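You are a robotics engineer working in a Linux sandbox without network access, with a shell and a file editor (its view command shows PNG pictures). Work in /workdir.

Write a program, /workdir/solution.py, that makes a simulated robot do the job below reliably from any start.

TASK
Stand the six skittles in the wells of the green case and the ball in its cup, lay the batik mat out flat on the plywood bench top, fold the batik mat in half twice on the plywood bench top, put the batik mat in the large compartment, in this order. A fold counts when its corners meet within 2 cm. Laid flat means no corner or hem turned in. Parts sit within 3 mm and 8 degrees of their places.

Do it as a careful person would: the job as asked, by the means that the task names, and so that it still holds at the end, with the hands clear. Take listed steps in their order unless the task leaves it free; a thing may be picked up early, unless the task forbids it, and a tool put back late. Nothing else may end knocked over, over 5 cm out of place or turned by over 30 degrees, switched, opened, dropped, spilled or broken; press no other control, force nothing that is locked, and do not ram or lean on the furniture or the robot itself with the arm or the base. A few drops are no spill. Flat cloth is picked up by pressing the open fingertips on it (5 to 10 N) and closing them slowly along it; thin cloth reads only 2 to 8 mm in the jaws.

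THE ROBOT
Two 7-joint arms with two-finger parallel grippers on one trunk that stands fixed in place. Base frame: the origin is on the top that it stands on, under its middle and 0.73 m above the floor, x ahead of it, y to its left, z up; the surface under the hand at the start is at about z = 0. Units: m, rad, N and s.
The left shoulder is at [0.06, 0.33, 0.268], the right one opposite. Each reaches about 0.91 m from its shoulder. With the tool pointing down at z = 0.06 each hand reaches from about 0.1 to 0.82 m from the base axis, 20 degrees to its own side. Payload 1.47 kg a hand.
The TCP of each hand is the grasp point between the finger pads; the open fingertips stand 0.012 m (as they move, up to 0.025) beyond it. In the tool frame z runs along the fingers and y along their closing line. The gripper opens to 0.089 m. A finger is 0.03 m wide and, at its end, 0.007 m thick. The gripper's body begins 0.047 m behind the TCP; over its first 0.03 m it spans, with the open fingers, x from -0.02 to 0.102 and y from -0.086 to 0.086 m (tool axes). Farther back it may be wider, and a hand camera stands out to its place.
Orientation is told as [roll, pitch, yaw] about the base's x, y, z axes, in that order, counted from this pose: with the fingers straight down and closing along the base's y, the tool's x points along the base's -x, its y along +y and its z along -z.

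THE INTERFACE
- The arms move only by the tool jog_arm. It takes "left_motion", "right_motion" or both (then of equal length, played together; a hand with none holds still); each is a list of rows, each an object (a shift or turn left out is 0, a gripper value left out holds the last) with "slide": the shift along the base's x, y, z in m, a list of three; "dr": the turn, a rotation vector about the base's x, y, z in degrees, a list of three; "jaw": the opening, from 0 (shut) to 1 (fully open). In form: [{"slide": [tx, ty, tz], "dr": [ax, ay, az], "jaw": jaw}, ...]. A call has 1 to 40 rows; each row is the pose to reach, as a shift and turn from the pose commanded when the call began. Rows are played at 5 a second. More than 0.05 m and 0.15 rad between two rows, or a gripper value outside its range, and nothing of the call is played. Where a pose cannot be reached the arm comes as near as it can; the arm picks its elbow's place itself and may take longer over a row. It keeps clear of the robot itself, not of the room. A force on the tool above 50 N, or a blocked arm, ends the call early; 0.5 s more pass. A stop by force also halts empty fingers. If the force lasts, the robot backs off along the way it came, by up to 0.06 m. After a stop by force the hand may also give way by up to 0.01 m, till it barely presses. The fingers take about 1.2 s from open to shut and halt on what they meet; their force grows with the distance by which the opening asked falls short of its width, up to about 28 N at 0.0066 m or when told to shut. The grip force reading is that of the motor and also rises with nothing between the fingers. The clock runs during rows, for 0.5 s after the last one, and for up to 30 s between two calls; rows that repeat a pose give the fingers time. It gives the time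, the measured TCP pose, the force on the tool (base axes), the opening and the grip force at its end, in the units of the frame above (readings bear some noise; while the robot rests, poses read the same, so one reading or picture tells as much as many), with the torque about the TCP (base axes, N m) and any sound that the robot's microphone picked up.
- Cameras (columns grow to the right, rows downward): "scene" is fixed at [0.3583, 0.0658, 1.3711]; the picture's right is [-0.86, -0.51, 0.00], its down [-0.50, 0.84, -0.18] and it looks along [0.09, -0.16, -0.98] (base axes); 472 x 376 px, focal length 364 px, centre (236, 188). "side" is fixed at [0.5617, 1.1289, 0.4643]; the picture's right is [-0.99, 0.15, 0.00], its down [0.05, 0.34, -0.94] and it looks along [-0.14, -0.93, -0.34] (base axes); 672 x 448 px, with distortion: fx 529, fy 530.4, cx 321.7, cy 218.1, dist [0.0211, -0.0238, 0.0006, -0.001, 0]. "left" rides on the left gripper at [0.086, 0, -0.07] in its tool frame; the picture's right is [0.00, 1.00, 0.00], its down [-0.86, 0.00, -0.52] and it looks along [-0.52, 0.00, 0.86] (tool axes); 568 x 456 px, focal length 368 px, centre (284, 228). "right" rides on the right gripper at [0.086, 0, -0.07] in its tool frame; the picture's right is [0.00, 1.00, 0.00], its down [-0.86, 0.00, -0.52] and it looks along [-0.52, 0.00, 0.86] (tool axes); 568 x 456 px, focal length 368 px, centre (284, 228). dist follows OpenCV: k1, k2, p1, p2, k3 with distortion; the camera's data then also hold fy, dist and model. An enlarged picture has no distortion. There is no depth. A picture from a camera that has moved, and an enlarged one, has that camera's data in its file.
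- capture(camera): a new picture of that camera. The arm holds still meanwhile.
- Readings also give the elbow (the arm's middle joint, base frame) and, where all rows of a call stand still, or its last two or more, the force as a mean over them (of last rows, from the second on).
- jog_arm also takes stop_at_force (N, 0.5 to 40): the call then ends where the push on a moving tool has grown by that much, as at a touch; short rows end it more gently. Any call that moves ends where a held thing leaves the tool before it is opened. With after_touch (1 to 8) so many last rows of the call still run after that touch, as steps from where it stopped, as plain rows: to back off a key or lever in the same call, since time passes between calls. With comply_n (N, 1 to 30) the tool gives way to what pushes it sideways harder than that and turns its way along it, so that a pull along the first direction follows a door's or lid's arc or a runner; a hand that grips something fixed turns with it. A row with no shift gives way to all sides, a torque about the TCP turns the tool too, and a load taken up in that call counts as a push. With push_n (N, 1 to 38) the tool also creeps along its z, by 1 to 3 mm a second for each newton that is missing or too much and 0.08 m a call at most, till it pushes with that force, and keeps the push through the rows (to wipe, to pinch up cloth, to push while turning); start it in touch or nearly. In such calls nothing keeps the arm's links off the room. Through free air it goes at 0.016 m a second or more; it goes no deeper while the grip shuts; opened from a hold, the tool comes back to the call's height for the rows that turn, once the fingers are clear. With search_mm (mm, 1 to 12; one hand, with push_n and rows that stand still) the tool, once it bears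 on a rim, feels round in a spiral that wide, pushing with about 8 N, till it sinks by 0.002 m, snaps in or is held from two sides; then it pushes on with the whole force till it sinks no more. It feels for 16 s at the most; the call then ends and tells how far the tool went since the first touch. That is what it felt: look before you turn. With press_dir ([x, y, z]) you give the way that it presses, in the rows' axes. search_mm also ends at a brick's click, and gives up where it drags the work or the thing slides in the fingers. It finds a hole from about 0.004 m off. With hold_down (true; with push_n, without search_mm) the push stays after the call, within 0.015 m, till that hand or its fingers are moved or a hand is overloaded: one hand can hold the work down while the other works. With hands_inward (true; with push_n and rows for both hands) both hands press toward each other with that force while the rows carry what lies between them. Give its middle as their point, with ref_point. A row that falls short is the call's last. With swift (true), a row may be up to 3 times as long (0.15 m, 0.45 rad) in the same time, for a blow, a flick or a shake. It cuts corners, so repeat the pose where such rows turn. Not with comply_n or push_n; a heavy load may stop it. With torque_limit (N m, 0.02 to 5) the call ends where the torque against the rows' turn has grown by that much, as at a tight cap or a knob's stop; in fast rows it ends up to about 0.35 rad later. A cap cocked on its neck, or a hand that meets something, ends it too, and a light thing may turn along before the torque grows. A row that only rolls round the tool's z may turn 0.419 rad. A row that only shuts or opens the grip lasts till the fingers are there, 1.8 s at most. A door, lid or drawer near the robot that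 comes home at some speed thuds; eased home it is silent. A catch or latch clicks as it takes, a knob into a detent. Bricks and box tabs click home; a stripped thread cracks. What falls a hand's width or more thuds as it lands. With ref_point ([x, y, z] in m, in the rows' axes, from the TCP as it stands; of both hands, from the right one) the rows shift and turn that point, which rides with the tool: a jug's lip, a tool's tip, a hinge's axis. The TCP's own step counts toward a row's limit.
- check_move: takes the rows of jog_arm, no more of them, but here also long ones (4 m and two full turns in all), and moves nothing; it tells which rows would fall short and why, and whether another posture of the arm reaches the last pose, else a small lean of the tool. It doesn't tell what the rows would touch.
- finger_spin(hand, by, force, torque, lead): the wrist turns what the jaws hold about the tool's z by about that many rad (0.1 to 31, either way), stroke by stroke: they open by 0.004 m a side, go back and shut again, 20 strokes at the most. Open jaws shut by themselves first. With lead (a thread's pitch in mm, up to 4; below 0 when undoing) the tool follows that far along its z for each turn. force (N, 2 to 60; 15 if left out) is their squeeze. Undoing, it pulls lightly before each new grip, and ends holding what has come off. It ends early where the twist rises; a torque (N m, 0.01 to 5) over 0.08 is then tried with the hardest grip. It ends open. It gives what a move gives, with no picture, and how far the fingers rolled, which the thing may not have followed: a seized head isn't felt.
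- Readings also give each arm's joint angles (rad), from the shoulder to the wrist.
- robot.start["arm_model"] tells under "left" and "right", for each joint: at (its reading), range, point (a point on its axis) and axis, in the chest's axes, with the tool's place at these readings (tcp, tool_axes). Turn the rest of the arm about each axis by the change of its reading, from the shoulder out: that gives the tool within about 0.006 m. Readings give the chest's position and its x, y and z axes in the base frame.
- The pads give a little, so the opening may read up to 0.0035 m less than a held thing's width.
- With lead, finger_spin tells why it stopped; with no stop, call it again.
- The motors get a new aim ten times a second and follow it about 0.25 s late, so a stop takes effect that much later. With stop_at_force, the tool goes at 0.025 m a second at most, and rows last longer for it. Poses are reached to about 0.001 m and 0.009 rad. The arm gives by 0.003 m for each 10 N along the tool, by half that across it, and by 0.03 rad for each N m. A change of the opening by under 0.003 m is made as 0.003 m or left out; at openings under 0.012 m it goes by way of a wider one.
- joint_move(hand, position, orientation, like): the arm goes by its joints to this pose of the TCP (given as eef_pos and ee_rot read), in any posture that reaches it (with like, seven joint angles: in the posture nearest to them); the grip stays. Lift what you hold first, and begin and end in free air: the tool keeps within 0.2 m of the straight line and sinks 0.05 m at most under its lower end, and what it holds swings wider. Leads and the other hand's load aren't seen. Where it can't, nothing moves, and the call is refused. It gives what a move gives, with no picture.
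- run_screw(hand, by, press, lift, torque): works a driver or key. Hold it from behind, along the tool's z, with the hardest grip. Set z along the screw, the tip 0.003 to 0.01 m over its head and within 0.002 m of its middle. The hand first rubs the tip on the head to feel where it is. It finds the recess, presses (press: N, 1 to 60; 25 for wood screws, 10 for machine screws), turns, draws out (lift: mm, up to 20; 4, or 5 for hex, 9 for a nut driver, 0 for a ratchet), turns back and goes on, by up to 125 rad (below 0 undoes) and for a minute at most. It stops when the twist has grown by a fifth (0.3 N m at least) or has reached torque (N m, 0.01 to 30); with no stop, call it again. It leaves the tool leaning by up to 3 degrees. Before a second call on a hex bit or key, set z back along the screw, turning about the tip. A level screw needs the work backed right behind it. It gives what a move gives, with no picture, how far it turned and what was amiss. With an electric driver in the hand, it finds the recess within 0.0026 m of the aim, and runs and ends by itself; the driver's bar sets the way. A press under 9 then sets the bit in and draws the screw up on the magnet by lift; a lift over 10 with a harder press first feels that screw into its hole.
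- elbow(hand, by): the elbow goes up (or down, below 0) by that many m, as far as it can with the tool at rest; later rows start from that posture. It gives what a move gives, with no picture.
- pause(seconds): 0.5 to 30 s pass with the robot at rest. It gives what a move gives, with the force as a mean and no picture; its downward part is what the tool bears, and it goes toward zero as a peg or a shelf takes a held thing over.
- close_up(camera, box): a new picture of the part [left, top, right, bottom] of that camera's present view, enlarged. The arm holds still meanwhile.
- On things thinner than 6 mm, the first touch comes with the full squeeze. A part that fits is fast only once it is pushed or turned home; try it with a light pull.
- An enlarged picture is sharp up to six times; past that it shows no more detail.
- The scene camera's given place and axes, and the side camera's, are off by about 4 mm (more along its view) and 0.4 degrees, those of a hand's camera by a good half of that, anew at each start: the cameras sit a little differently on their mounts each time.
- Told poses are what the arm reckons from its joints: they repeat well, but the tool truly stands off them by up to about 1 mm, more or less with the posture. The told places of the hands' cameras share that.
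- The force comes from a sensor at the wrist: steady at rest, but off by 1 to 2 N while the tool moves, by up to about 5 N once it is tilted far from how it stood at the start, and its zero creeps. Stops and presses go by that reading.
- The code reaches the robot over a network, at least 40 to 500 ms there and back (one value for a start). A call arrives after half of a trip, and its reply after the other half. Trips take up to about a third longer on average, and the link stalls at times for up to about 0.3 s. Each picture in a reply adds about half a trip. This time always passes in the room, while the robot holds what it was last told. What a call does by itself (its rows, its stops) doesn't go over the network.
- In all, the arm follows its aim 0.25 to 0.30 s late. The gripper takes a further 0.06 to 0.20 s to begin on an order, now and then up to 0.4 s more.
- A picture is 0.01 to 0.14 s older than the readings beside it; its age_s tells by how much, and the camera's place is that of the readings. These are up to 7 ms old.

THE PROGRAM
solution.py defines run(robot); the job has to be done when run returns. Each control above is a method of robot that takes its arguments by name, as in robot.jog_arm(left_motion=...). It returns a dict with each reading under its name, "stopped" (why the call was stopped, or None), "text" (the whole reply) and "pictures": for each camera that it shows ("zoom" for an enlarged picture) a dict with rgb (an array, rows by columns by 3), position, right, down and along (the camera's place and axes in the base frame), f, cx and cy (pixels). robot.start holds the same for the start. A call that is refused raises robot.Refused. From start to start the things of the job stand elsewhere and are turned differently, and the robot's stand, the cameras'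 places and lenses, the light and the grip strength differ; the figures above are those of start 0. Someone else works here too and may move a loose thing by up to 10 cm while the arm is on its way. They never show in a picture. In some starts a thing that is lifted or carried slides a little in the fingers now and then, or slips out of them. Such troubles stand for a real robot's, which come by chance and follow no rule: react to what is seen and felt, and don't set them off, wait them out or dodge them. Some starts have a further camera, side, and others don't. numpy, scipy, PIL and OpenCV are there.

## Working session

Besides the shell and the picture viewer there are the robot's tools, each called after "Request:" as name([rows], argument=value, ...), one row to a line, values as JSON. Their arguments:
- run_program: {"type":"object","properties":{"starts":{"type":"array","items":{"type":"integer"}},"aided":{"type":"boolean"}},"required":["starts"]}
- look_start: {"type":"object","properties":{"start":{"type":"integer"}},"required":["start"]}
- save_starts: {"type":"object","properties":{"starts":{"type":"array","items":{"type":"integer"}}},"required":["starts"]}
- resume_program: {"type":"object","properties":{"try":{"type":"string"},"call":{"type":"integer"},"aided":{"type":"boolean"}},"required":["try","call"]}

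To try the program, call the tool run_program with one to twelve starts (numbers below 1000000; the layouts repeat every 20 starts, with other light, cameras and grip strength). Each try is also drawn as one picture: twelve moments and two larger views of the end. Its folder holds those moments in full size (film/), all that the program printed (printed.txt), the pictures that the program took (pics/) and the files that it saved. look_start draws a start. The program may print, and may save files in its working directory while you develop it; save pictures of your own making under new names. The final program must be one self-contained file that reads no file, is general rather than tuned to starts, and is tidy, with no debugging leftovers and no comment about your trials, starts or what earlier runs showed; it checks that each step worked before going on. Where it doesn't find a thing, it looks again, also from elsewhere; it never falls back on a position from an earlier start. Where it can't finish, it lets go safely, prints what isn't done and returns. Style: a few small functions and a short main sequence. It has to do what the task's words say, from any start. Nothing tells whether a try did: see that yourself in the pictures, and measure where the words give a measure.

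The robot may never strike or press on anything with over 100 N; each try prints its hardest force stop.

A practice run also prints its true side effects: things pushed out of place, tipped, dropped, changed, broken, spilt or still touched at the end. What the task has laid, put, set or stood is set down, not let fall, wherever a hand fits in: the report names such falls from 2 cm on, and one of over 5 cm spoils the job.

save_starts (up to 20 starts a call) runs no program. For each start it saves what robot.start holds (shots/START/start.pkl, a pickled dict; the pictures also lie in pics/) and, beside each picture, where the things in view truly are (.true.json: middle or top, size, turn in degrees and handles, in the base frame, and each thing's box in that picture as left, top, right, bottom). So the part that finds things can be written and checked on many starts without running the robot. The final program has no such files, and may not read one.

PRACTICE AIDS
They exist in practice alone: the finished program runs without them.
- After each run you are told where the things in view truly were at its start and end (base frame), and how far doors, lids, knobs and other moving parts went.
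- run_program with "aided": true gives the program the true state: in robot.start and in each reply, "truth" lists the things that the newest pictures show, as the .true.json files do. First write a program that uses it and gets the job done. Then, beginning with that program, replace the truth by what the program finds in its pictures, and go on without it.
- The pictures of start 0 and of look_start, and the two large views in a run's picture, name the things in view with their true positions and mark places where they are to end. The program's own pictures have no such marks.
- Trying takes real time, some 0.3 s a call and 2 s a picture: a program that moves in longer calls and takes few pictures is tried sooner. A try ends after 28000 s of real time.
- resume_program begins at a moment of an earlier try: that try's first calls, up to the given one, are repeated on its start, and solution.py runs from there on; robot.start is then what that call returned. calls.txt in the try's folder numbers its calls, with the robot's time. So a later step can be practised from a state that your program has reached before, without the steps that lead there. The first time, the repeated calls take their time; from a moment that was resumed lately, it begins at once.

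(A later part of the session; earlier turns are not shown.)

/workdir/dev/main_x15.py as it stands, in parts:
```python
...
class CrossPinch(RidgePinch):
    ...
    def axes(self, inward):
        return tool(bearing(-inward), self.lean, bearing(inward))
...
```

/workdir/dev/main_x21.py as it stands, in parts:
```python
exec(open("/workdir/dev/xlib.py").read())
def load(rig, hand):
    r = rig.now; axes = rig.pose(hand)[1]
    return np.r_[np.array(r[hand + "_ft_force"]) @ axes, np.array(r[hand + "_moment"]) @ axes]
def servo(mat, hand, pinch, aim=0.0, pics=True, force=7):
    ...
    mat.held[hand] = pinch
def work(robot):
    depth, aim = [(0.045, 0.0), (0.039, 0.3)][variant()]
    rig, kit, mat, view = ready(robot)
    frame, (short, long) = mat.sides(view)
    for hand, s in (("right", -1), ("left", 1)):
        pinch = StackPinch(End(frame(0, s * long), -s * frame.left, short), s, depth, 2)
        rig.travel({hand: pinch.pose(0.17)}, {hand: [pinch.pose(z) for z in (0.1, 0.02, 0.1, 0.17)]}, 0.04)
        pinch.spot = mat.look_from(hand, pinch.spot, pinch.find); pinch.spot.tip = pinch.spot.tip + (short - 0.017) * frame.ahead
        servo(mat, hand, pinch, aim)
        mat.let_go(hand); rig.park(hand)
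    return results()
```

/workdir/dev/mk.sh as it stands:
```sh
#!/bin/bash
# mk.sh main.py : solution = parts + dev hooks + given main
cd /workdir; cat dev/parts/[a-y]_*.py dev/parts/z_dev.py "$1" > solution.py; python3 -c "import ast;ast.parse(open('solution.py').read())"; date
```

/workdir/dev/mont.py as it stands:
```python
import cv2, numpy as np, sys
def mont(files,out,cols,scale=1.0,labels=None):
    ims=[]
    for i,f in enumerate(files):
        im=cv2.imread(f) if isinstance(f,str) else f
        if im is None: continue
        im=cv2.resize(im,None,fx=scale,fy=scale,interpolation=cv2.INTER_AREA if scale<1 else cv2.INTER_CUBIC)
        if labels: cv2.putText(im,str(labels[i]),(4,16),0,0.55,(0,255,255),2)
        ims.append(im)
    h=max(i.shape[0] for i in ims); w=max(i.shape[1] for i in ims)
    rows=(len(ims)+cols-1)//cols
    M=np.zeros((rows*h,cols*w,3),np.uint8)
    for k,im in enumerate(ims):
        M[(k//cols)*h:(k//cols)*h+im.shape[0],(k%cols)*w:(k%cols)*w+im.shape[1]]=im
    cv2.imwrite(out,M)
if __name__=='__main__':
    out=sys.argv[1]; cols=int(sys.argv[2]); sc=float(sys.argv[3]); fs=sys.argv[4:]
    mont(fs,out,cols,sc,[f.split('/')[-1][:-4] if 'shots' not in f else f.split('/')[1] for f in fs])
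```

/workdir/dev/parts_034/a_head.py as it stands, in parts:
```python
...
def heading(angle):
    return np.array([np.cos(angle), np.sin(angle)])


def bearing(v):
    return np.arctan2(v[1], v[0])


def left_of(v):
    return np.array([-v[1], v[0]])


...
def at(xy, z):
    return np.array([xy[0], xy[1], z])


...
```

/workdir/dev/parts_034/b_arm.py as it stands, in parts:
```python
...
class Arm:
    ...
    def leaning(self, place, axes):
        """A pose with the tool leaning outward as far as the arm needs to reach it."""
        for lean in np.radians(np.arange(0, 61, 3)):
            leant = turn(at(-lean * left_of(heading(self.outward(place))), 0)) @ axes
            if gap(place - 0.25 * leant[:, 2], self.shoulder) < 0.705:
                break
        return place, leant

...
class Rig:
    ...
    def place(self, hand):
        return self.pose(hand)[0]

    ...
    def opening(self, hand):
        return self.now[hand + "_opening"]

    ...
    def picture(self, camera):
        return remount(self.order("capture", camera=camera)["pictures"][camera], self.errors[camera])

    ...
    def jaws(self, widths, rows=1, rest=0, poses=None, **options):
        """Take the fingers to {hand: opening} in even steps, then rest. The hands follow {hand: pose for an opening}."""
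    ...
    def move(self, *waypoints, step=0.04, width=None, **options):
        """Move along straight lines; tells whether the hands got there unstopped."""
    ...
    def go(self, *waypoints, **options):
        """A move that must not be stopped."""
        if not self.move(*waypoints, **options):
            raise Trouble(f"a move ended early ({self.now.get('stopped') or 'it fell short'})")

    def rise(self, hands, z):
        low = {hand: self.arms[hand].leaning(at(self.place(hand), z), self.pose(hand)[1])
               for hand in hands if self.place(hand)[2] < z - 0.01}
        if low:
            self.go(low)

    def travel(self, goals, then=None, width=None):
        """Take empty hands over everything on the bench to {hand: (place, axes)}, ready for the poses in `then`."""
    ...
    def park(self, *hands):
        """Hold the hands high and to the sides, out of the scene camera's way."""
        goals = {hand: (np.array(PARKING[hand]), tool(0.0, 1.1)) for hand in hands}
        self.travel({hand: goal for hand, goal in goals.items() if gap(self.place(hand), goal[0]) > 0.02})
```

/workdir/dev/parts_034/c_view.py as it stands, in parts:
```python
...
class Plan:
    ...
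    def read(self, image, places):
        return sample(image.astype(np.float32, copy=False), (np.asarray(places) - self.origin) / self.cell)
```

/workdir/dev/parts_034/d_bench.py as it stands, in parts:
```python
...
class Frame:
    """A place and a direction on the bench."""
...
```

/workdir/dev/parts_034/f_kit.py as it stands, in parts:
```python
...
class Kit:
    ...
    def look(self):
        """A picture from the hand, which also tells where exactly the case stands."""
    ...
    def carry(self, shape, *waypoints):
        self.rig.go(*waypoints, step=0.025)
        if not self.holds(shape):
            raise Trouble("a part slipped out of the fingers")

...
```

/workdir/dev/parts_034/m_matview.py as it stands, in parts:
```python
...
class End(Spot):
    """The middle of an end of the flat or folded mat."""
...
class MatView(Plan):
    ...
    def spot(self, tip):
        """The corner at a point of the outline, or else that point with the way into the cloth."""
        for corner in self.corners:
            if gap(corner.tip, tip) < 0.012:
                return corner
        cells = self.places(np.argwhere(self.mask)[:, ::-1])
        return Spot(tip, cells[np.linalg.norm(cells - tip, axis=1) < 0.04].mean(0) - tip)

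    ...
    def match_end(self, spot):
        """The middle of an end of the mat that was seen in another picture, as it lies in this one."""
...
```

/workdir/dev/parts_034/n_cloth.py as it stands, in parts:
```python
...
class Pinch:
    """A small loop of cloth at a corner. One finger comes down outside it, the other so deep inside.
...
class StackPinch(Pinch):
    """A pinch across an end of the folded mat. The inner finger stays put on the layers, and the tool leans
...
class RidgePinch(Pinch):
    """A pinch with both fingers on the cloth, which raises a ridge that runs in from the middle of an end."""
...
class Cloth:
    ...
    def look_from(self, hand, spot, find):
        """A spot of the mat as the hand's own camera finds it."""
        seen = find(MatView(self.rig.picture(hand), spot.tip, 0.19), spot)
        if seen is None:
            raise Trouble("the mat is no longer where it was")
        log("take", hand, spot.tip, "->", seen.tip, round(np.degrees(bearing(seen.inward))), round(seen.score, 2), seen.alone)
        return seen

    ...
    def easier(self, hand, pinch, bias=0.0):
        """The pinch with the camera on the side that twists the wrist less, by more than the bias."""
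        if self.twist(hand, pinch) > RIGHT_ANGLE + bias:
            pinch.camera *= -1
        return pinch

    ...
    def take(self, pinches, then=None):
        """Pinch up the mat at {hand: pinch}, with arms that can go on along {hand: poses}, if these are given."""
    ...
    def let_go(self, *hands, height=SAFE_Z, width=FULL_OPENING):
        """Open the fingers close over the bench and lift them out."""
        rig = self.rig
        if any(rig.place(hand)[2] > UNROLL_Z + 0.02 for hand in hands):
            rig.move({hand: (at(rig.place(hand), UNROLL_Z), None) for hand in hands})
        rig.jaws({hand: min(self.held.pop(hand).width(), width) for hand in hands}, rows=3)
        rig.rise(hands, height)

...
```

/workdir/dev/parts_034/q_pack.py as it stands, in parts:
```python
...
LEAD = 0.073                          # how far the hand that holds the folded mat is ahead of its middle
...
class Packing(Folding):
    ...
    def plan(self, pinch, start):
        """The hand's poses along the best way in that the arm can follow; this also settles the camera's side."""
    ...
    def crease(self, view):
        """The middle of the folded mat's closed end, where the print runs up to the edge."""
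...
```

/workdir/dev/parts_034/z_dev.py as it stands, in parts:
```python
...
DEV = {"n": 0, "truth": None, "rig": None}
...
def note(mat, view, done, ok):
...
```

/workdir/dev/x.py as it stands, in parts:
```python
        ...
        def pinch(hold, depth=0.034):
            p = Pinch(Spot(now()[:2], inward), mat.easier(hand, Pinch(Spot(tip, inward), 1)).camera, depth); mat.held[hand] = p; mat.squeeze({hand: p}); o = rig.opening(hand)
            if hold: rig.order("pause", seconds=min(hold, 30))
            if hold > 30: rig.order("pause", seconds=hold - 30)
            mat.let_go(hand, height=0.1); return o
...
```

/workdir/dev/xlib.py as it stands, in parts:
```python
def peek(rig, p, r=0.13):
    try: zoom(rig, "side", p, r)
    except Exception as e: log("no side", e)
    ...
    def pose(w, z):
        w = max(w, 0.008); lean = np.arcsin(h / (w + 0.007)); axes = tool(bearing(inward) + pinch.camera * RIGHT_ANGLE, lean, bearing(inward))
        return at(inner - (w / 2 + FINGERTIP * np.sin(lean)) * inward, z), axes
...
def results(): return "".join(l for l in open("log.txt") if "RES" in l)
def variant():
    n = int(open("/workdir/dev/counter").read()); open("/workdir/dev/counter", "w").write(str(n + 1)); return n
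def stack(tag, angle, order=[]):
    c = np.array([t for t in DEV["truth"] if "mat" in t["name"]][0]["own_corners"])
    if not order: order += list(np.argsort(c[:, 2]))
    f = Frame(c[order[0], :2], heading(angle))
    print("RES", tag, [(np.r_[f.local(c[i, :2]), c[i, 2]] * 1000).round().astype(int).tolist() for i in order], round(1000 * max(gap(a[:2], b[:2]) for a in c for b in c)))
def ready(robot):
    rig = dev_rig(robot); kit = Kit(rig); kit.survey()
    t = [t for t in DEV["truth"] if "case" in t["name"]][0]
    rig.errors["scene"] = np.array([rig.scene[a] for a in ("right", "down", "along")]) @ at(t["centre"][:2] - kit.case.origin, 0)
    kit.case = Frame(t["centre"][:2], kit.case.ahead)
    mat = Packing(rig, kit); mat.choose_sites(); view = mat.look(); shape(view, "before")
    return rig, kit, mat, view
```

View /workdir/dev/m1.png

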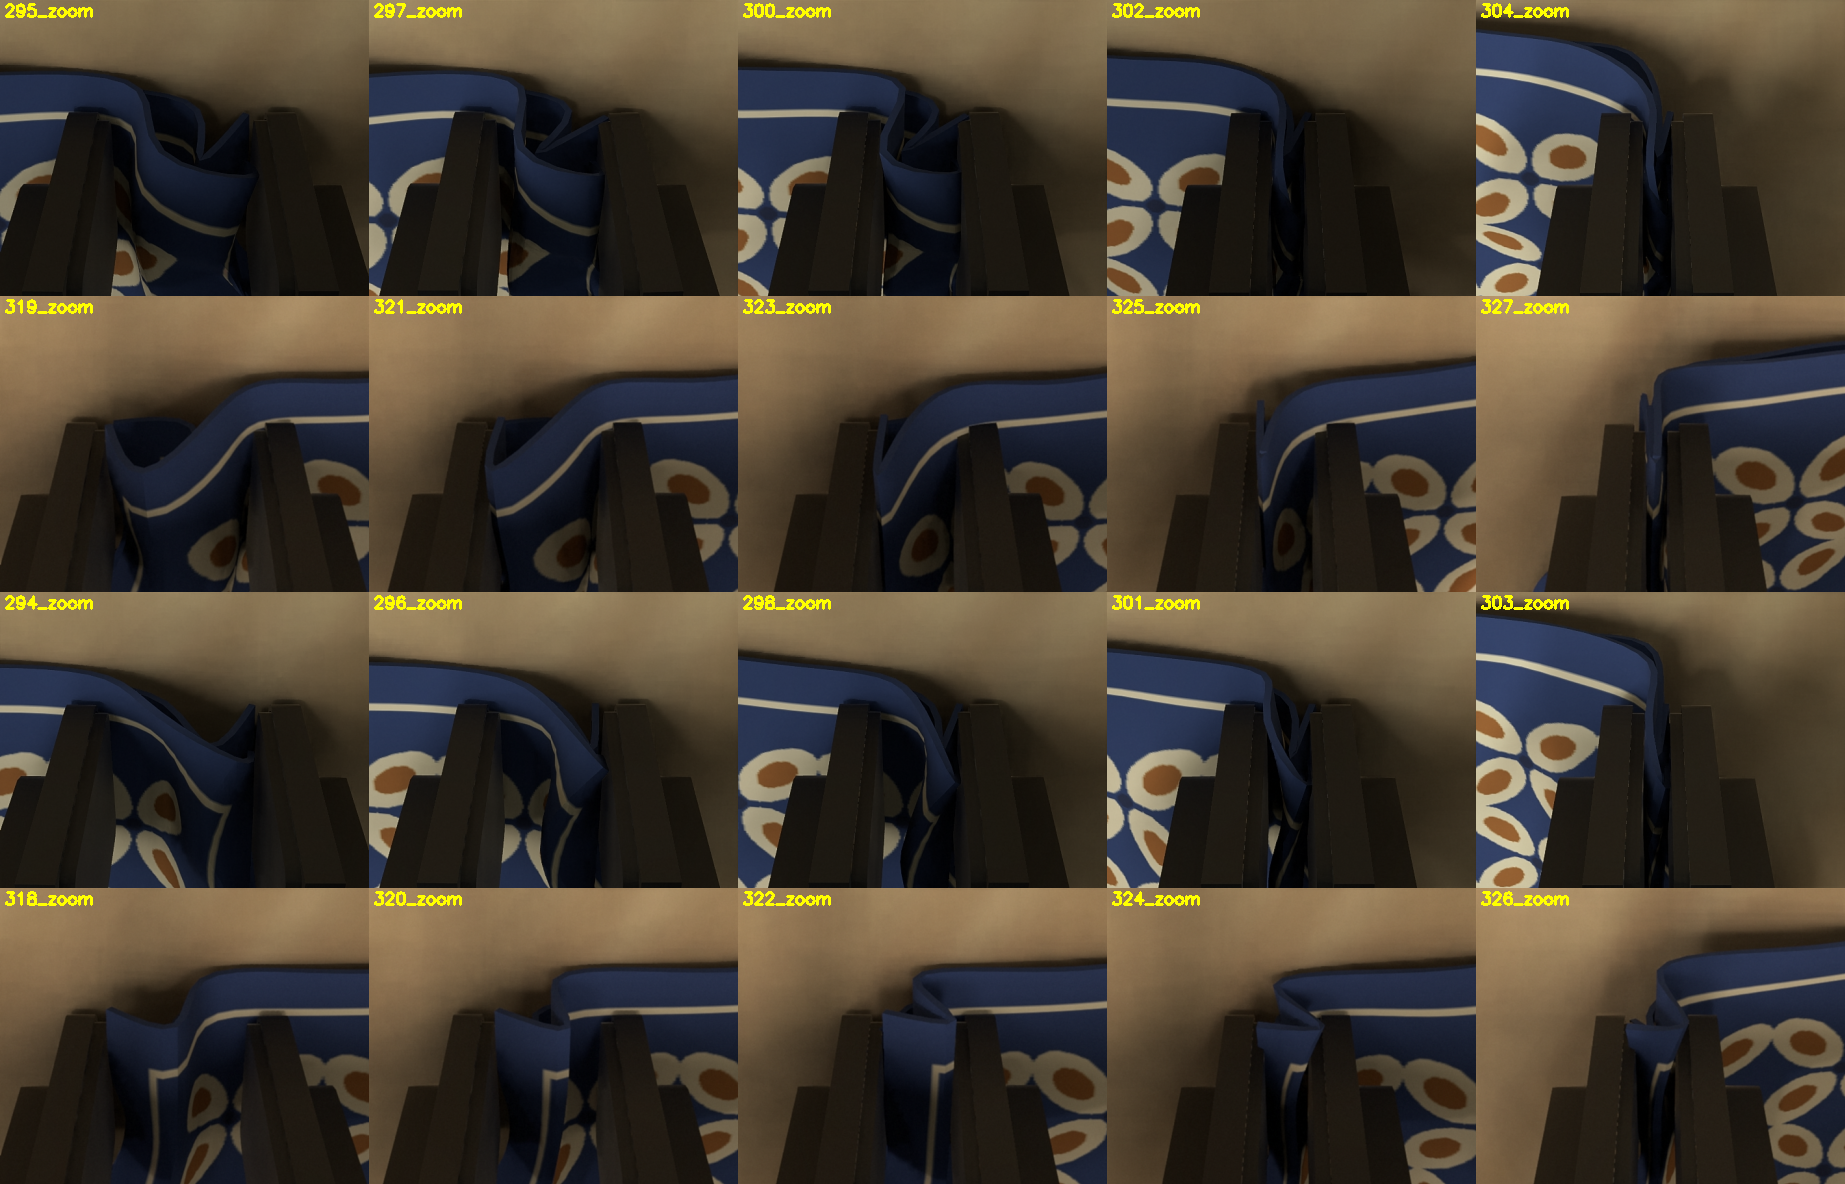

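```bash
cd /workdir; for n in 32 33 34 35 36 37 38 39 40 41 43 45; do echo "== $n"; grep -E "^   (spread|step[0-3]) sides" runs/034_start$n/log.txt | sed 's/, /,/g' | cut -c4-200 | head -7; done
```

```text
== 32
spread sides [292 410] area 1.009 flaws [ 5  2  1 21] 15 bare 0 true [[144,-207,3],[136,188,17],[-144,212,4],[-144,-203,1]] gaps [281 288 396 415 481 508]
step0 sides [291 413] area 1.010 flaws [ 5  2  1 20] 15 bare 54 true [[144,-208,2],[137,192,7],[-144,213,4],[-144,-203,1]] gaps [282 288 400 417 486 510]
spread sides [292 413] area 1.015 flaws [ 2  1  1 21] 15 bare 0 true [[144,-205,2],[133,192,19],[-146,212,1],[-149,-203,1]] gaps [280 293 398 414 485 508]
step0 sides [292 415] area 1.019 flaws [ 3  1  2 20] 15 bare 55 true [[144,-205,3],[136,194,7],[-146,213,1],[-148,-204,1]] gaps [283 291 399 417 488 509]
spread sides [292 413] area 1.013 flaws [ 5  0  3 20] 15 bare 0 true [[142,-207,3],[134,193,19],[-146,213,1],[-145,-201,1]] gaps [281 287 400 414 483 509]
step0 sides [292 414] area 1.018 flaws [ 2  1  2 20] 14 bare 54 true [[144,-206,2],[136,194,7],[-146,213,2],[-148,-204,1]] gaps [282 292 400 417 489 509]
spread sides [291 414] area 1.012 flaws [ 2  2  3 20] 14 bare 0 true [[143,-206,3],[134,193,19],[-148,213,1],[-149,-202,1]] gaps [283 292 399 415 486 510]
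== 33
spread sides [266 402] area 0.878 flaws [21  1 15  7] 26 bare 47 true [[155,188,4],[75,-194,13],[-110,-184,1],[-135,203,6]] gaps [185 291 388 390 449 456]
step0 sides [266 402] area 0.878 flaws [22  1 15  6] 26 bare 47 true [[155,188,4],[75,-194,13],[-110,-184,1],[-135,203,6]] gaps [185 291 388 390 449 456]
spread sides [290 410] area 1.000 flaws [ 5  8 12  5] 11 bare 35 true [[146,202,4],[135,-200,8],[-144,-202,1],[-145,198,9]] gaps [280 291 400 402 487 497]
step0 sides [291 410] area 1.004 flaws [2 9 3 5] 8 bare 30 true [[145,203,4],[142,-206,6],[-148,-204,1],[-146,198,9]] gaps [291 291 402 409 496 501]
step1 sides [143 412] area 0.498 flaws [1 5 4 8] 6 bare 347 true [[67,203,13],[69,-202,7],[67,-205,6],[63,201,2]] gaps [  3  12 404 406 406 408]
step2 sides [144 204] area 0.249 flaws [2 1 3 4] 4 bare 303 true [[68,94,2],[70,104,6],[70,100,9],[66,97,1]] gaps [ 3  5  9  9 10 10]
step3 sides [142 204] area 0.245 flaws [11  5  1  0] 9 bare 320 true [[-63,-91,31],[-62,-95,38],[-65,-86,39],[-66,-93,32]] gaps [ 4  7  8  9  9 10]
== 34
spread sides [287 373] area 0.872 flaws [52  2  2 10] 42 bare 91 true [[-148,184,3],[-80,-223,1],[151,-191,35],[134,176,1]] gaps [236 282 369 413 453 481]
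step0 sides [287 374] area 0.872 flaws [52  2  2 10] 42 bare 91 true [[-148,185,3],[-81,-223,1],[151,-191,35],[134,176,1]] gaps [236 282 369 413 453 481]
spread sides [289 380] area 0.845 flaws [60  1  4 11] 50 bare 65 true [[-149,189,3],[-82,-204,1],[141,-181,44],[134,180,1]] gaps [228 283 363 399 441 471]
step0 sides [289 367] area 0.844 flaws [57  0  7 11] 48 bare 67 true [[-149,183,3],[-82,-211,1],[141,-187,44],[134,174,1]] gaps [228 283 363 399 441 471]
spread sides [284 346] area 0.749 flaws [91  2 23  6] 68 bare 114 true [[-147,170,3],[-24,-166,1],[94,-219,16],[134,160,1]] gaps [130 281 358 362 381 457]
step0 sides [284 346] area 0.748 flaws [91  2 24  5] 68 bare 112 true [[-147,170,3],[-24,-166,1],[94,-219,16],[134,160,1]] gaps [130 281 358 362 381 457]
spread sides [289 349] area 0.834 flaws [31  0 10 12] 26 bare 240 true [[173,-181,9],[137,165,8],[-147,176,1],[-85,-135,13]] gaps [262 285 317 348 373 480]
== 35
spread sides [291 361] area 0.886 flaws [46  1  9  2] 36 bare 286 true [[160,-213,1],[147,181,4],[-146,184,6],[-33,-158,1]] gaps [201 292 360 384 394 501]
step0 sides [291 361] area 0.885 flaws [46  1  9  2] 36 bare 238 true [[160,-212,1],[147,181,4],[-146,184,6],[-33,-158,1]] gaps [201 292 360 384 394 501]
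spread sides [288 410] area 0.998 flaws [ 9  3 10  8] 8 bare 19 true [[144,-192,2],[140,203,7],[-142,208,4],[-137,-197,9]] gaps [281 282 395 404 486 492]
step0 sides [288 412] area 1.000 flaws [ 4  3  9 10] 8 bare 30 true [[146,-195,1],[141,200,2],[-141,209,3],[-142,-201,5]] gaps [282 288 395 411 491 496]
step1 sides [144 413] area 0.503 flaws [2 1 7 9] 9 bare 367 true [[71,-198,8],[62,204,9],[65,211,1],[65,-204,2]] gaps [ 10  11 402 408 408 414]
step2 sides [145 203] area 0.249 flaws [5 1 3 7] 5 bare 335 true [[72,98,21],[65,96,8],[68,104,1],[67,96,24]] gaps [ 7 11 15 16 21 24]
step3 sides [146 206] area 0.254 flaws [4 1 2 6] 8 bare 569 true [[68,92,25],[64,93,14],[69,103,5],[68,82,22]] gaps [10 12 14 14 23 27]
== 36
spread sides [286 406] area 0.943 flaws [16  1 22  9] 27 bare 34 true [[146,193,1],[94,-188,22],[-127,-211,1],[-146,203,2]] gaps [223 292 385 414 459 487]
step0 sides [285 406] area 0.943 flaws [15  0 22 10] 28 bare 36 true [[146,192,1],[93,-189,22],[-127,-211,1],[-145,203,2]] gaps [223 292 385 414 459 487]
spread sides [290 411] area 1.005 flaws [0 1 9 7] 6 bare 56 true [[145,198,1],[136,-200,11],[-148,-207,1],[-147,207,1]] gaps [284 292 398 414 496 500]
step0 sides [292 412] area 1.016 flaws [1 0 9 8] 7 bare 0 true [[147,199,1],[138,-201,10],[-146,-210,1],[-147,209,1]] gaps [285 294 400 419 499 503]
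step1 sides [145 413] area 0.509 flaws [0 1 6 6] 5 bare 371 true [[71,201,1],[62,-200,12],[69,-210,3],[66,209,1]] gaps [  9  15 401 409 411 419]
step2 sides [144 206] area 0.252 flaws [ 2  0  3 10] 7 bare 337 true [[72,84,2],[63,97,1],[61,100,15],[68,94,1]] gaps [ 5 11 14 15 16 23]
step3 sides [147 204] area 0.256 flaws [2 0 7 6] 10 bare 262 true [[71,91,7],[64,98,7],[72,82,17],[68,100,5]] gaps [ 5  9 10 13 21 22]
== 37
spread sides [291 410] area 1.005 flaws [ 0 19 10  2] 13 bare 6 true [[146,206,1],[143,-196,1],[-146,-210,1],[-129,192,19]] gaps [276 290 402 403 474 508]
step0 sides [290 410] area 1.005 flaws [ 1 10  8  2] 8 bare 0 true [[147,207,1],[146,-199,1],[-145,-210,1],[-136,200,15]] gaps [283 291 406 410 488 509]
step1 sides [144 416] area 0.507 flaws [1 3 9 6] 7 bare 374 true [[66,208,2],[67,-202,2],[64,-213,4],[65,204,1]] gaps [  4  11 406 410 417 421]
step2 sides [147 207] area 0.258 flaws [3 7 1 5] 5 bare 290 true [[70,91,2],[71,97,12],[67,102,14],[69,89,1]] gaps [ 3  7 12 14 16 18]
step3 sides [158 209] area 0.276 flaws [ 4  1 15 15] 14 bare 333 true [[62,105,7],[63,102,17],[80,84,15],[61,104,5]] gaps [ 2 10 12 26 29 30]
== 38
spread sides [289 380] area 0.865 flaws [ 2 57 14  3] 47 bare 140 true [[-146,-189,1],[-70,210,18],[159,189,27],[142,-179,8]] gaps [230 288 369 407 443 486]
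step0 sides [289 381] area 0.865 flaws [ 2 57 14  3] 47 bare 141 true [[-146,-190,1],[-71,210,18],[158,189,27],[142,-179,8]] gaps [230 288 369 407 443 486]
spread sides [262 366] area 0.746 flaws [ 4 61 21 28] 43 bare 219 true [[-124,-189,1],[-28,158,1],[89,212,1],[124,-164,1]] gaps [129 249 356 360 378 454]
step0 sides [262 366] area 0.747 flaws [ 4 61 21 27] 43 bare 220 true [[-124,-189,1],[-28,158,1],[89,212,1],[124,-164,1]] gaps [129 249 356 360 378 454]
step0 sides [218 488] area 0.592 flaws [  2   3 106 142] 102 bare 211 true [[-107,-249,25],[49,76,8],[-80,243,11],[97,-90,1]] gaps [173 211 260 361 377 492]
step0 sides [223 476] area 0.588 flaws [  6   2 111 140] 100 bare 381 true [[-93,-241,27],[47,80,1],[-78,219,41],[98,-75,1]] gaps [164 191 254 345 351 460]
== 39
spread sides [291 408] area 1.002 flaws [ 4  6 10  6] 9 bare 19 true [[147,201,1],[139,-200,1],[-142,-202,1],[-142,200,13]] gaps [281 290 401 403 489 496]
step0 sides [289 411] area 1.006 flaws [4 3 0 6] 7 bare 0 true [[149,202,1],[149,-205,1],[-142,-203,1],[-143,205,10]] gaps [290 292 408 409 499 504]
step1 sides [144 413] area 0.503 flaws [1 1 7 5] 5 bare 374 true [[71,206,1],[70,-203,2],[67,-205,2],[66,211,1]] gaps [  4   7 409 411 414 416]
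step2 sides [144 200] area 0.248 flaws [3 2 2 4] 10 bare 313 true [[73,95,1],[67,108,17],[57,97,9],[67,101,1]] gaps [ 9 13 17 17 18 21]
step3 sides [146 206] area 0.258 flaws [6 3 2 8] 9 bare 330 true [[73,95,6],[69,96,20],[62,88,13],[68,102,5]] gaps [ 9 13 14 15 17 18]
step3 sides [146 206] area 0.257 flaws [7 3 2 9] 8 bare 331 true [[72,96,6],[69,96,20],[62,88,13],[67,103,5]] gaps [ 9 13 14 15 17 18]
step3 sides [146 206] area 0.257 flaws [6 3 2 8] 8 bare 333 true [[72,96,6],[69,96,20],[62,88,13],[67,103,5]] gaps [ 9 13 14 15 17 18]
== 40
spread sides [286 409] area 0.970 flaws [0 4 8 5] 19 bare 74 true [[147,201,1],[139,-193,1],[-145,-206,1],[-142,206,1]] gaps [285 289 393 412 488 501]
step0 sides [287 410] area 0.997 flaws [0 3 7 4] 6 bare 4 true [[146,204,1],[139,-196,1],[-145,-207,1],[-142,207,1]] gaps [284 288 399 413 491 503]
step1 sides [144 414] area 0.504 flaws [0 2 8 7] 7 bare 370 true [[67,208,3],[65,-197,3],[66,-209,3],[67,209,1]] gaps [  2  13 405 405 417 418]
step2 sides [146 206] area 0.256 flaws [1 5 3 7] 5 bare 293 true [[69,94,3],[68,99,11],[71,104,15],[70,96,1]] gaps [ 3  7  9 11 16 16]
step3 sides [150 207] area 0.264 flaws [ 5  1  4 10] 8 bare 356 true [[65,98,7],[62,95,16],[76,85,15],[66,102,5]] gaps [ 4 10 14 17 19 22]
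== 41
spread sides [290 408] area 0.996 flaws [ 3 21  9  7] 15 bare 19 true [[138,210,1],[145,-195,1],[-140,-204,1],[-126,191,23]] gaps [266 285 396 405 472 499]
step0 sides [290 408] area 1.002 flaws [1 8 8 1] 7 bare 0 true [[148,211,1],[150,-196,1],[-141,-207,1],[-138,201,11]] gaps [286 291 407 408 491 508]
step1 sides [143 415] area 0.503 flaws [ 2  2 10  6] 7 bare 371 true [[68,211,2],[71,-200,2],[64,-208,9],[67,203,1]] gaps [  7  13 404 411 412 419]
step2 sides [144 202] area 0.247 flaws [5 1 2 4] 5 bare 313 true [[72,102,2],[32,96,5],[66,98,17],[70,95,1]] gaps [ 7 17 17 36 38 40]
step3 sides [147 209] area 0.263 flaws [3 2 7 4] 7 bare 363 true [[69,103,6],[28,91,9],[79,83,11],[67,102,5]] gaps [ 3 23 23 40 43 51]
== 43
spread sides [292 408] area 1.004 flaws [ 4  1  3 16] 13 bare 10 true [[139,-205,2],[141,191,8],[-145,214,1],[-146,-202,3]] gaps [285 287 396 416 487 506]
step0 sides [291 408] area 1.005 flaws [ 4  1  1 11] 8 bare 3 true [[141,-206,1],[143,195,10],[-145,216,1],[-148,-201,3]] gaps [288 289 402 417 492 510]
step1 sides [142 414] area 0.498 flaws [1 4 9 9] 8 bare 368 true [[58,-208,2],[64,198,10],[62,213,1],[55,-206,1]] gaps [  4  17 405 406 419 420]
step2 sides [146 204] area 0.253 flaws [4 9 3 5] 7 bare 353 true [[67,107,13],[67,86,9],[64,99,1],[-7,40,9]] gaps [ 14  16  21  87  93 100]
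step3 sides [145 205] area 0.253 flaws [5 6 2 2] 8 bare 379 true [[-67,-102,21],[-70,-92,14],[-72,-103,5],[8,-24,10]] gaps [ 13  14  17 103 109 113]
== 45
spread sides [292 410] area 1.008 flaws [12  1  1 16] 12 bare 20 true [[-146,209,3],[-132,-198,10],[147,-211,6],[140,190,8]] gaps [280 286 401 408 474 512]
step0 sides [292 409] area 1.009 flaws [7 0 1 9] 8 bare 7 true [[-145,208,3],[-138,-204,7],[148,-212,4],[145,195,5]] gaps [286 291 407 412 489 512]
step1 sides [146 412] area 0.509 flaws [3 1 6 7] 7 bare 371 true [[67,210,1],[64,-206,1],[69,-210,12],[68,199,7]] gaps [ 13  13 405 409 416 421]
step2 sides [147 201] area 0.247 flaws [3 7 4 3] 10 bare 327 true [[68,94,1],[71,12,11],[74,100,1],[69,84,6]] gaps [ 9 11 17 73 83 89]
step3 sides [145 210] area 0.259 flaws [2 7 3 4] 5 bare 447 true [[-67,-102,5],[-62,-8,12],[-71,-107,8],[-67,-96,9]] gaps [  7   7  11  89  95 100]
```

```bash
cd /workdir/dev; python3 - <<'EOF'
s=open('main_x21.py').read()
open('xlib.py','a').write(s[s.index('def load('):s.index('def work(')])
EOF
cat > main_x22.py <<'EOF'
exec(open("/workdir/dev/xlib.py").read())
def work(robot):
    global LEAD
    kind, depth, width = VARIANTS[variant()]
    rig, kit, mat, view = ready(robot)
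    end = mat.crease(view); a0 = bearing(-end.inward); stack("start", a0)
    if kind == "ridge": pinch = RidgePinch(end, 1, depth); pinch.width = lambda: width; LEAD = 0.102 - depth
    else: pinch = StackPinch(end, 1, depth, 4); LEAD = 0.109 - depth
    mat.poses = lambda pinch, path: [rig.arms["left"].leaning(at(np.r_[x, y] + LEAD * heading(a), np.interp(z, (0.04, 0.05, 0.07, 0.085), (0.04, 0.045, 0.06, 0.07))), pinch.axes(-heading(a))) for x, y, a, z in path]
    transfer, entry = mat.plan(pinch, np.r_[end.tip + 0.103 * end.inward, a0, 0.04])
    if kind == "ridge": mat.take({"left": pinch}, {"left": [pinch.pose(0.02), *transfer, *entry]})
    else:
        rig.travel({"left": pinch.pose(0.17)}, {"left": [pinch.pose(0.02), *transfer, *entry]}, 0.04); pinch.spot = mat.look_from("left", pinch.spot, pinch.find)
        servo(mat, "left", pinch, pics=False)
    b0 = bearing(rig.pose("left")[1][:, 0])
    def angle(): return a0 + bearing(rig.pose("left")[1][:, 0]) - b0
    def snap(tag):
        peek(rig, at(rig.place("left"), 0.03) - 0.06 * at(heading(angle()), 0), 0.14); rig.picture("left"); stack(tag + " z%.3f o%.1f" % (rig.place("left")[2], 1000 * rig.opening("left")), angle())
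    snap("taken")
    mat.carry(*({"left": pose} for pose in transfer)); snap("staged")
    for part in np.array_split(np.arange(len(entry)), 2):
        mat.carry(*({"left": entry[i]} for i in part)); snap("entry")
    a = angle(); mat.let_go("left", width=0.033)
    rig.park("left"); view = mat.look(); stack("end", a); DEV["closeups"] = True; note(mat, view, 3, True)
    return results()
VARIANTS = [("ridge", 0.012, 0.045), ("stack", 0.04, 0)]
EOF
echo 0 > counter; ./mk.sh dev/main_x22.py
```

```text
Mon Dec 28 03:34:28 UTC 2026
```

Request:
resume_program(try="027_start30", call=252, aided=true)

```text
start 30: the program ran to its end; ended at 494 s after 36 calls; force stops 0; side effects: none; picture: runs/054_start30/film.png
truly, at the start (base frame, m): green game case middle [0.667, 0.127, 0.012], turned 172.0 degrees; red ball middle [0.556, 0.092, 0.02], turned 172.0 degrees; wooden skittle middle [0.755, 0.11, 0.041], turned 172.0 degrees; wooden skittle middle [0.687, 0.114, 0.041], turned 172.0 degrees; wooden skittle middle [0.621, 0.128, 0.041], turned 172.0 degrees; wooden skittle middle [0.738, 0.021, 0.041], turned 172.0 degrees; wooden skittle middle [0.672, 0.036, 0.041], turned 172.0 degrees; wooden skittle middle [0.604, 0.04, 0.041], turned 172.0 degrees; batik mat middle [0.438, 0.165, 0.021], its own corners [[0.494, 0.091, 0.001], [0.332, 0.145, 0.001], [0.384, 0.111, 0.019], [0.538, 0.197, 0.001]], 22% lying open; plywood bench top top [0.546, -0.058, 0.0], turned -180.0 degrees; large compartment top [0.66, 0.079, 0.004], turned 172.0 degrees
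truly, at the end (base frame, m): green game case middle [0.667, 0.127, 0.012], turned 172.0 degrees; red ball middle [0.577, 0.258, 0.024], turned -177.0 degrees; wooden skittle middle [0.787, 0.234, 0.041], turned 172.0 degrees; wooden skittle middle [0.748, 0.197, 0.041], turned 172.0 degrees; wooden skittle middle [0.678, 0.206, 0.041], turned 172.0 degrees; wooden skittle middle [0.609, 0.216, 0.041], turned 172.0 degrees; wooden skittle middle [0.649, 0.253, 0.041], turned 172.0 degrees; wooden skittle middle [0.718, 0.243, 0.041], turned 172.0 degrees; batik mat middle [0.678, 0.08, 0.009], its own corners [[0.601, 0.157, 0.017], [0.585, 0.158, 0.005], [0.59, 0.161, 0.005], [0.583, 0.148, 0.019]], 24% lying open; plywood bench top top [0.546, -0.058, 0.0], turned -180.0 degrees; large compartment top [0.66, 0.079, 0.004], turned 172.0 degrees
RES start [[0, 0, 1], [6, 6, 1], [-8, -4, 11], [-3, -7, 16]] 17
RES taken z0.044 o2.0 [[0, 0, 1], [5, 6, 1], [-8, -5, 13], [2, -4, 15]] 17
RES staged z0.039 o2.0 [[0, 0, 1], [5, 8, 1], [-5, -8, 14], [5, -3, 15]] 18
RES entry z0.068 o2.0 [[0, 0, 2], [6, 7, 2], [-2, -7, 16], [16, 0, 11]] 20
RES entry z0.046 o2.0 [[0, 0, 5], [5, 4, 5], [0, -10, 19], [16, 1, 17]] 19
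RES end [[0, 0, 5], [5, 4, 5], [-1, -10, 19], [16, 1, 17]] 20
```

Request:
resume_program(try="027_start30", call=252, aided=true)

```text
start 30: the program ran to its end; ended at 498 s after 41 calls; force stops 0; side effects: none; picture: runs/055_start30/film.png
truly, at the start (base frame, m): green game case middle [0.667, 0.127, 0.012], turned 172.0 degrees; red ball middle [0.556, 0.092, 0.02], turned 172.0 degrees; wooden skittle middle [0.755, 0.11, 0.041], turned 172.0 degrees; wooden skittle middle [0.687, 0.114, 0.041], turned 172.0 degrees; wooden skittle middle [0.621, 0.128, 0.041], turned 172.0 degrees; wooden skittle middle [0.738, 0.021, 0.041], turned 172.0 degrees; wooden skittle middle [0.672, 0.036, 0.041], turned 172.0 degrees; wooden skittle middle [0.604, 0.04, 0.041], turned 172.0 degrees; batik mat middle [0.438, 0.165, 0.021], its own corners [[0.494, 0.091, 0.001], [0.332, 0.145, 0.001], [0.384, 0.111, 0.019], [0.538, 0.197, 0.001]], 22% lying open; plywood bench top top [0.546, -0.058, 0.0], turned -180.0 degrees; large compartment top [0.66, 0.079, 0.004], turned 172.0 degrees
truly, at the end (base frame, m): green game case middle [0.667, 0.127, 0.012], turned 172.0 degrees; red ball middle [0.577, 0.258, 0.024], turned -177.0 degrees; wooden skittle middle [0.787, 0.234, 0.041], turned 172.0 degrees; wooden skittle middle [0.748, 0.197, 0.041], turned 172.0 degrees; wooden skittle middle [0.678, 0.206, 0.041], turned 172.0 degrees; wooden skittle middle [0.609, 0.216, 0.041], turned 172.0 degrees; wooden skittle middle [0.649, 0.253, 0.041], turned 172.0 degrees; wooden skittle middle [0.718, 0.243, 0.041], turned 172.0 degrees; batik mat middle [0.658, 0.08, 0.008], its own corners [[0.582, 0.16, 0.018], [0.562, 0.155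, 0.005], [0.569, 0.159, 0.006], [0.565, 0.149, 0.019]], 26% lying open; plywood bench top top [0.546, -0.058, 0.0], turned -180.0 degrees; large compartment top [0.66, 0.079, 0.004], turned 172.0 degrees
RES start [[0, 0, 1], [6, 6, 1], [-8, -4, 11], [-3, -7, 16]] 17
RES [-0.95 -1.75 -7.8   0.03] share -0.06 h 4.0 real 3.7 z 23.9 o 49.7
RES [-0.95 -1.75 -7.8   0.03] share -0.06 h 4.0 real 3.7 z 23.9 o 49.7
RES [-0.95 -1.75 -7.8   0.03] share -0.06 h 4.0 real 3.7 z 23.9 o 49.7
RES [-0.95 -1.75 -7.8   0.03] share -0.06 h 4.0 real 3.7 z 23.9 o 49.7
RES [-0.26  1.98 -7.04 -0.01] share 0.22 h 4.0 real 3.1 z 24.9 o 42.5
RES [-0.06  0.55 -8.88 -0.07] share -0.29 h 4.1 real 3.5 z 25.8 o 34.7
RES [ 0.29  2.42 -7.47 -0.05] share 0.11 h 3.9 real 3.4 z 26.2 o 28.1
RES [ 0.08  2.64 -7.79 -0.1 ] share -0.36 h 4.0 real 3.5 z 26.5 o 20.9
RES [-0.2   1.77 -7.89 -0.04] share 0.08 h 3.8 real 3.4 z 26.3 o 14.0
RES [ 0.43  1.58 -7.59 -0.07] share -0.44 h 3.8 real 4.4 z 26.6 o 11.2
RES up 0.0112
RES taken z0.041 o11.2 [[0, 0, 1], [6, 7, 1], [-8, -4, 13], [0, -5, 16]] 18
RES staged z0.040 o10.8 [[0, 0, 1], [6, 8, 1], [-7, -5, 12], [1, -5, 16]] 19
RES entry z0.069 o10.8 [[0, 0, 1], [5, 6, 1], [-3, -5, 15], [12, 5, 14]] 19
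RES entry z0.046 o10.8 [[0, 0, 5], [6, 5, 6], [4, -6, 19], [19, 8, 18]] 21
RES end [[0, 0, 5], [6, 5, 6], [4, -6, 19], [19, 8, 18]] 21
```

```bash
cd /workdir; python3 dev/mont.py dev/m1.png 5 0.65 $(ls runs/054*/pics/*.png | tail -10) $(ls runs/055*/pics/*.png | tail -10)
```

```text
(no output)
```

View /workdir/dev/m1.png

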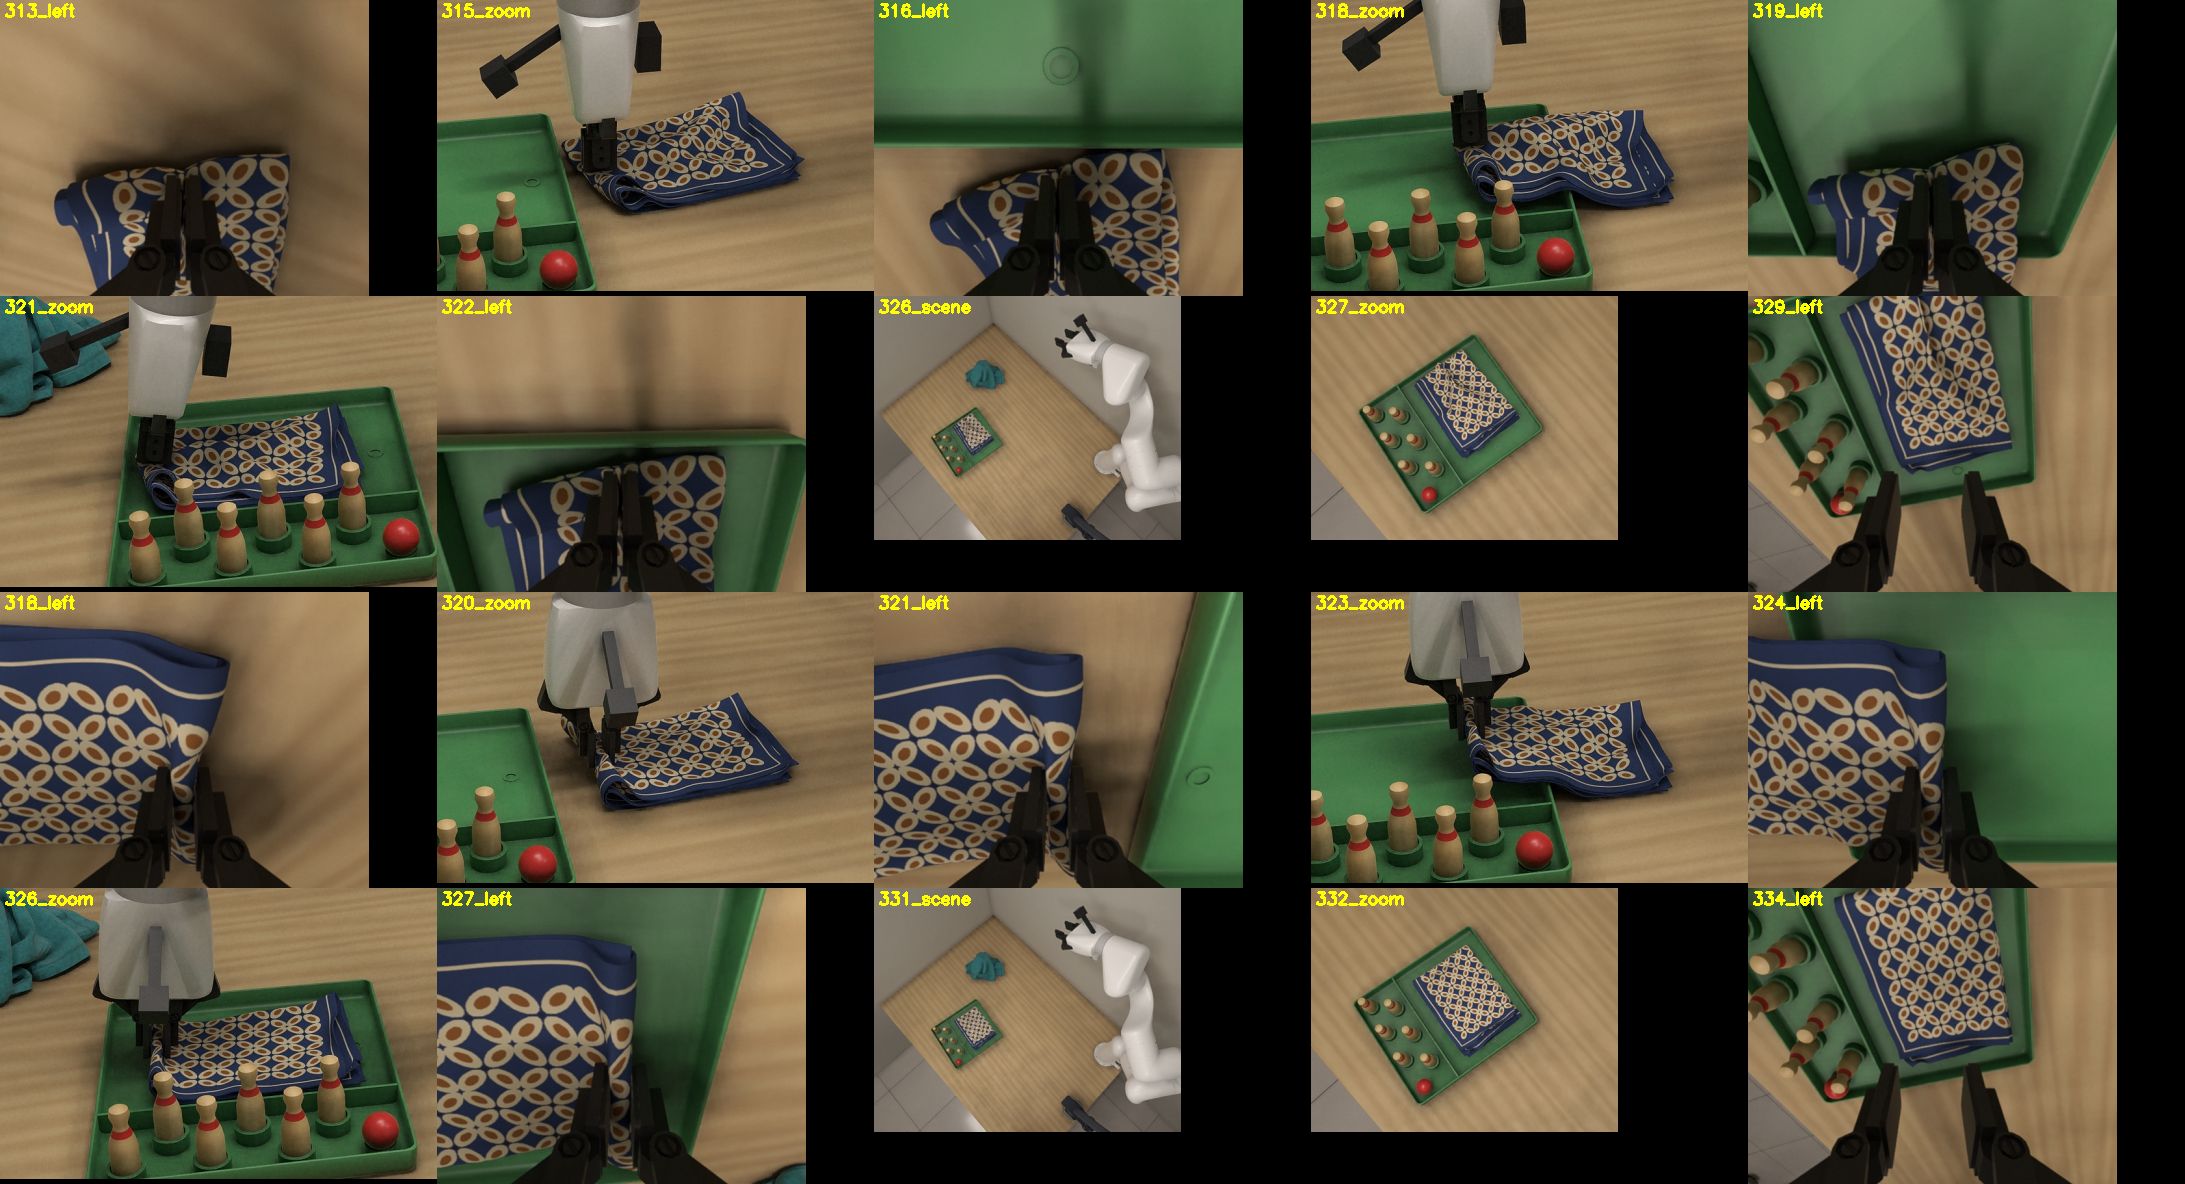

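```bash
cd /workdir/dev; cat > main_x23.py <<'EOF'
exec(open("/workdir/dev/xlib.py").read())
def work(robot):
    global LEAD
    presses, off = VARIANTS[variant()]; depth = 0.04; LEAD = 0.109 - depth
    rig, kit, mat, view = ready(robot)
    end = mat.crease(view); a0 = bearing(-end.inward); stack("start", a0); side = left_of(heading(a0)); f = Frame(end.tip, heading(a0))
    if presses:
        axes = mat.easier("left", Pinch(end, 1)).axes(end.inward)
        rig.travel({"left": (at(f(-0.005, presses[0]), 0.06), axes)}, None, 0.0)
        for b in presses:
            rig.go({"left": (at(f(-0.005, b), 0.055), axes)}); rig.move({"left": (at(f(-0.005, b), 0.03), axes)}, stop_at_force=8)
            rig.jaws({"left": 0.0}, rest=14, push_n=15); rig.move({"left": (at(f(-0.005, b), 0.055), axes)})
        rig.rise(["left"], 0.17); peek(rig, at(f(-0.05, 0), 0.02), 0.14); rig.picture("left"); stack("creased", a0)
    def find(view, spot):
        e = view.match_end(End(spot.tip - off * side, spot.inward, end.half_width)); return End(e.tip + off * side, e.inward, e.half_width)
    pinch = StackPinch(End(end.tip + off * side, end.inward, end.half_width), 1, depth, 4); pinch.find = find
    mat.poses = lambda pinch, path: [rig.arms["left"].leaning(at(np.r_[x, y] + LEAD * heading(a) + off * left_of(heading(a)), np.interp(z, (0.04, 0.05, 0.07, 0.085), (0.04, 0.045, 0.06, 0.07))), pinch.axes(-heading(a))) for x, y, a, z in path]
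    transfer, entry = mat.plan(pinch, np.r_[end.tip + 0.103 * end.inward, a0, 0.04])
    rig.travel({"left": pinch.pose(0.17)}, {"left": [pinch.pose(0.02), *transfer, *entry]}, 0.04); pinch.spot = mat.look_from("left", pinch.spot, pinch.find)
    servo(mat, "left", pinch, pics=False)
    b0 = bearing(rig.pose("left")[1][:, 0])
    def angle(): return a0 + bearing(rig.pose("left")[1][:, 0]) - b0
    def snap(tag):
        peek(rig, at(rig.place("left"), 0.03) - 0.06 * at(heading(angle()), 0), 0.14); rig.picture("left"); stack(tag + " z%.3f o%.1f" % (rig.place("left")[2], 1000 * rig.opening("left")), angle())
    mat.carry(*({"left": pose} for pose in transfer)); snap("staged")
    for part in np.array_split(np.arange(len(entry)), 2):
        mat.carry(*({"left": entry[i]} for i in part)); snap("entry")
    a = angle(); mat.let_go("left", width=0.033)
    rig.park("left"); view = mat.look(); stack("end", a); DEV["closeups"] = True; note(mat, view, 3, True)
    return "".join(l for l in results().splitlines(True) if "share" not in l)
VARIANTS = [((0.058, 0.03, -0.03, -0.058), 0.0), ((), 0.052)]
EOF
echo 0 > counter; ./mk.sh dev/main_x23.py
```

```text
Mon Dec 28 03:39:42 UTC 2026
```

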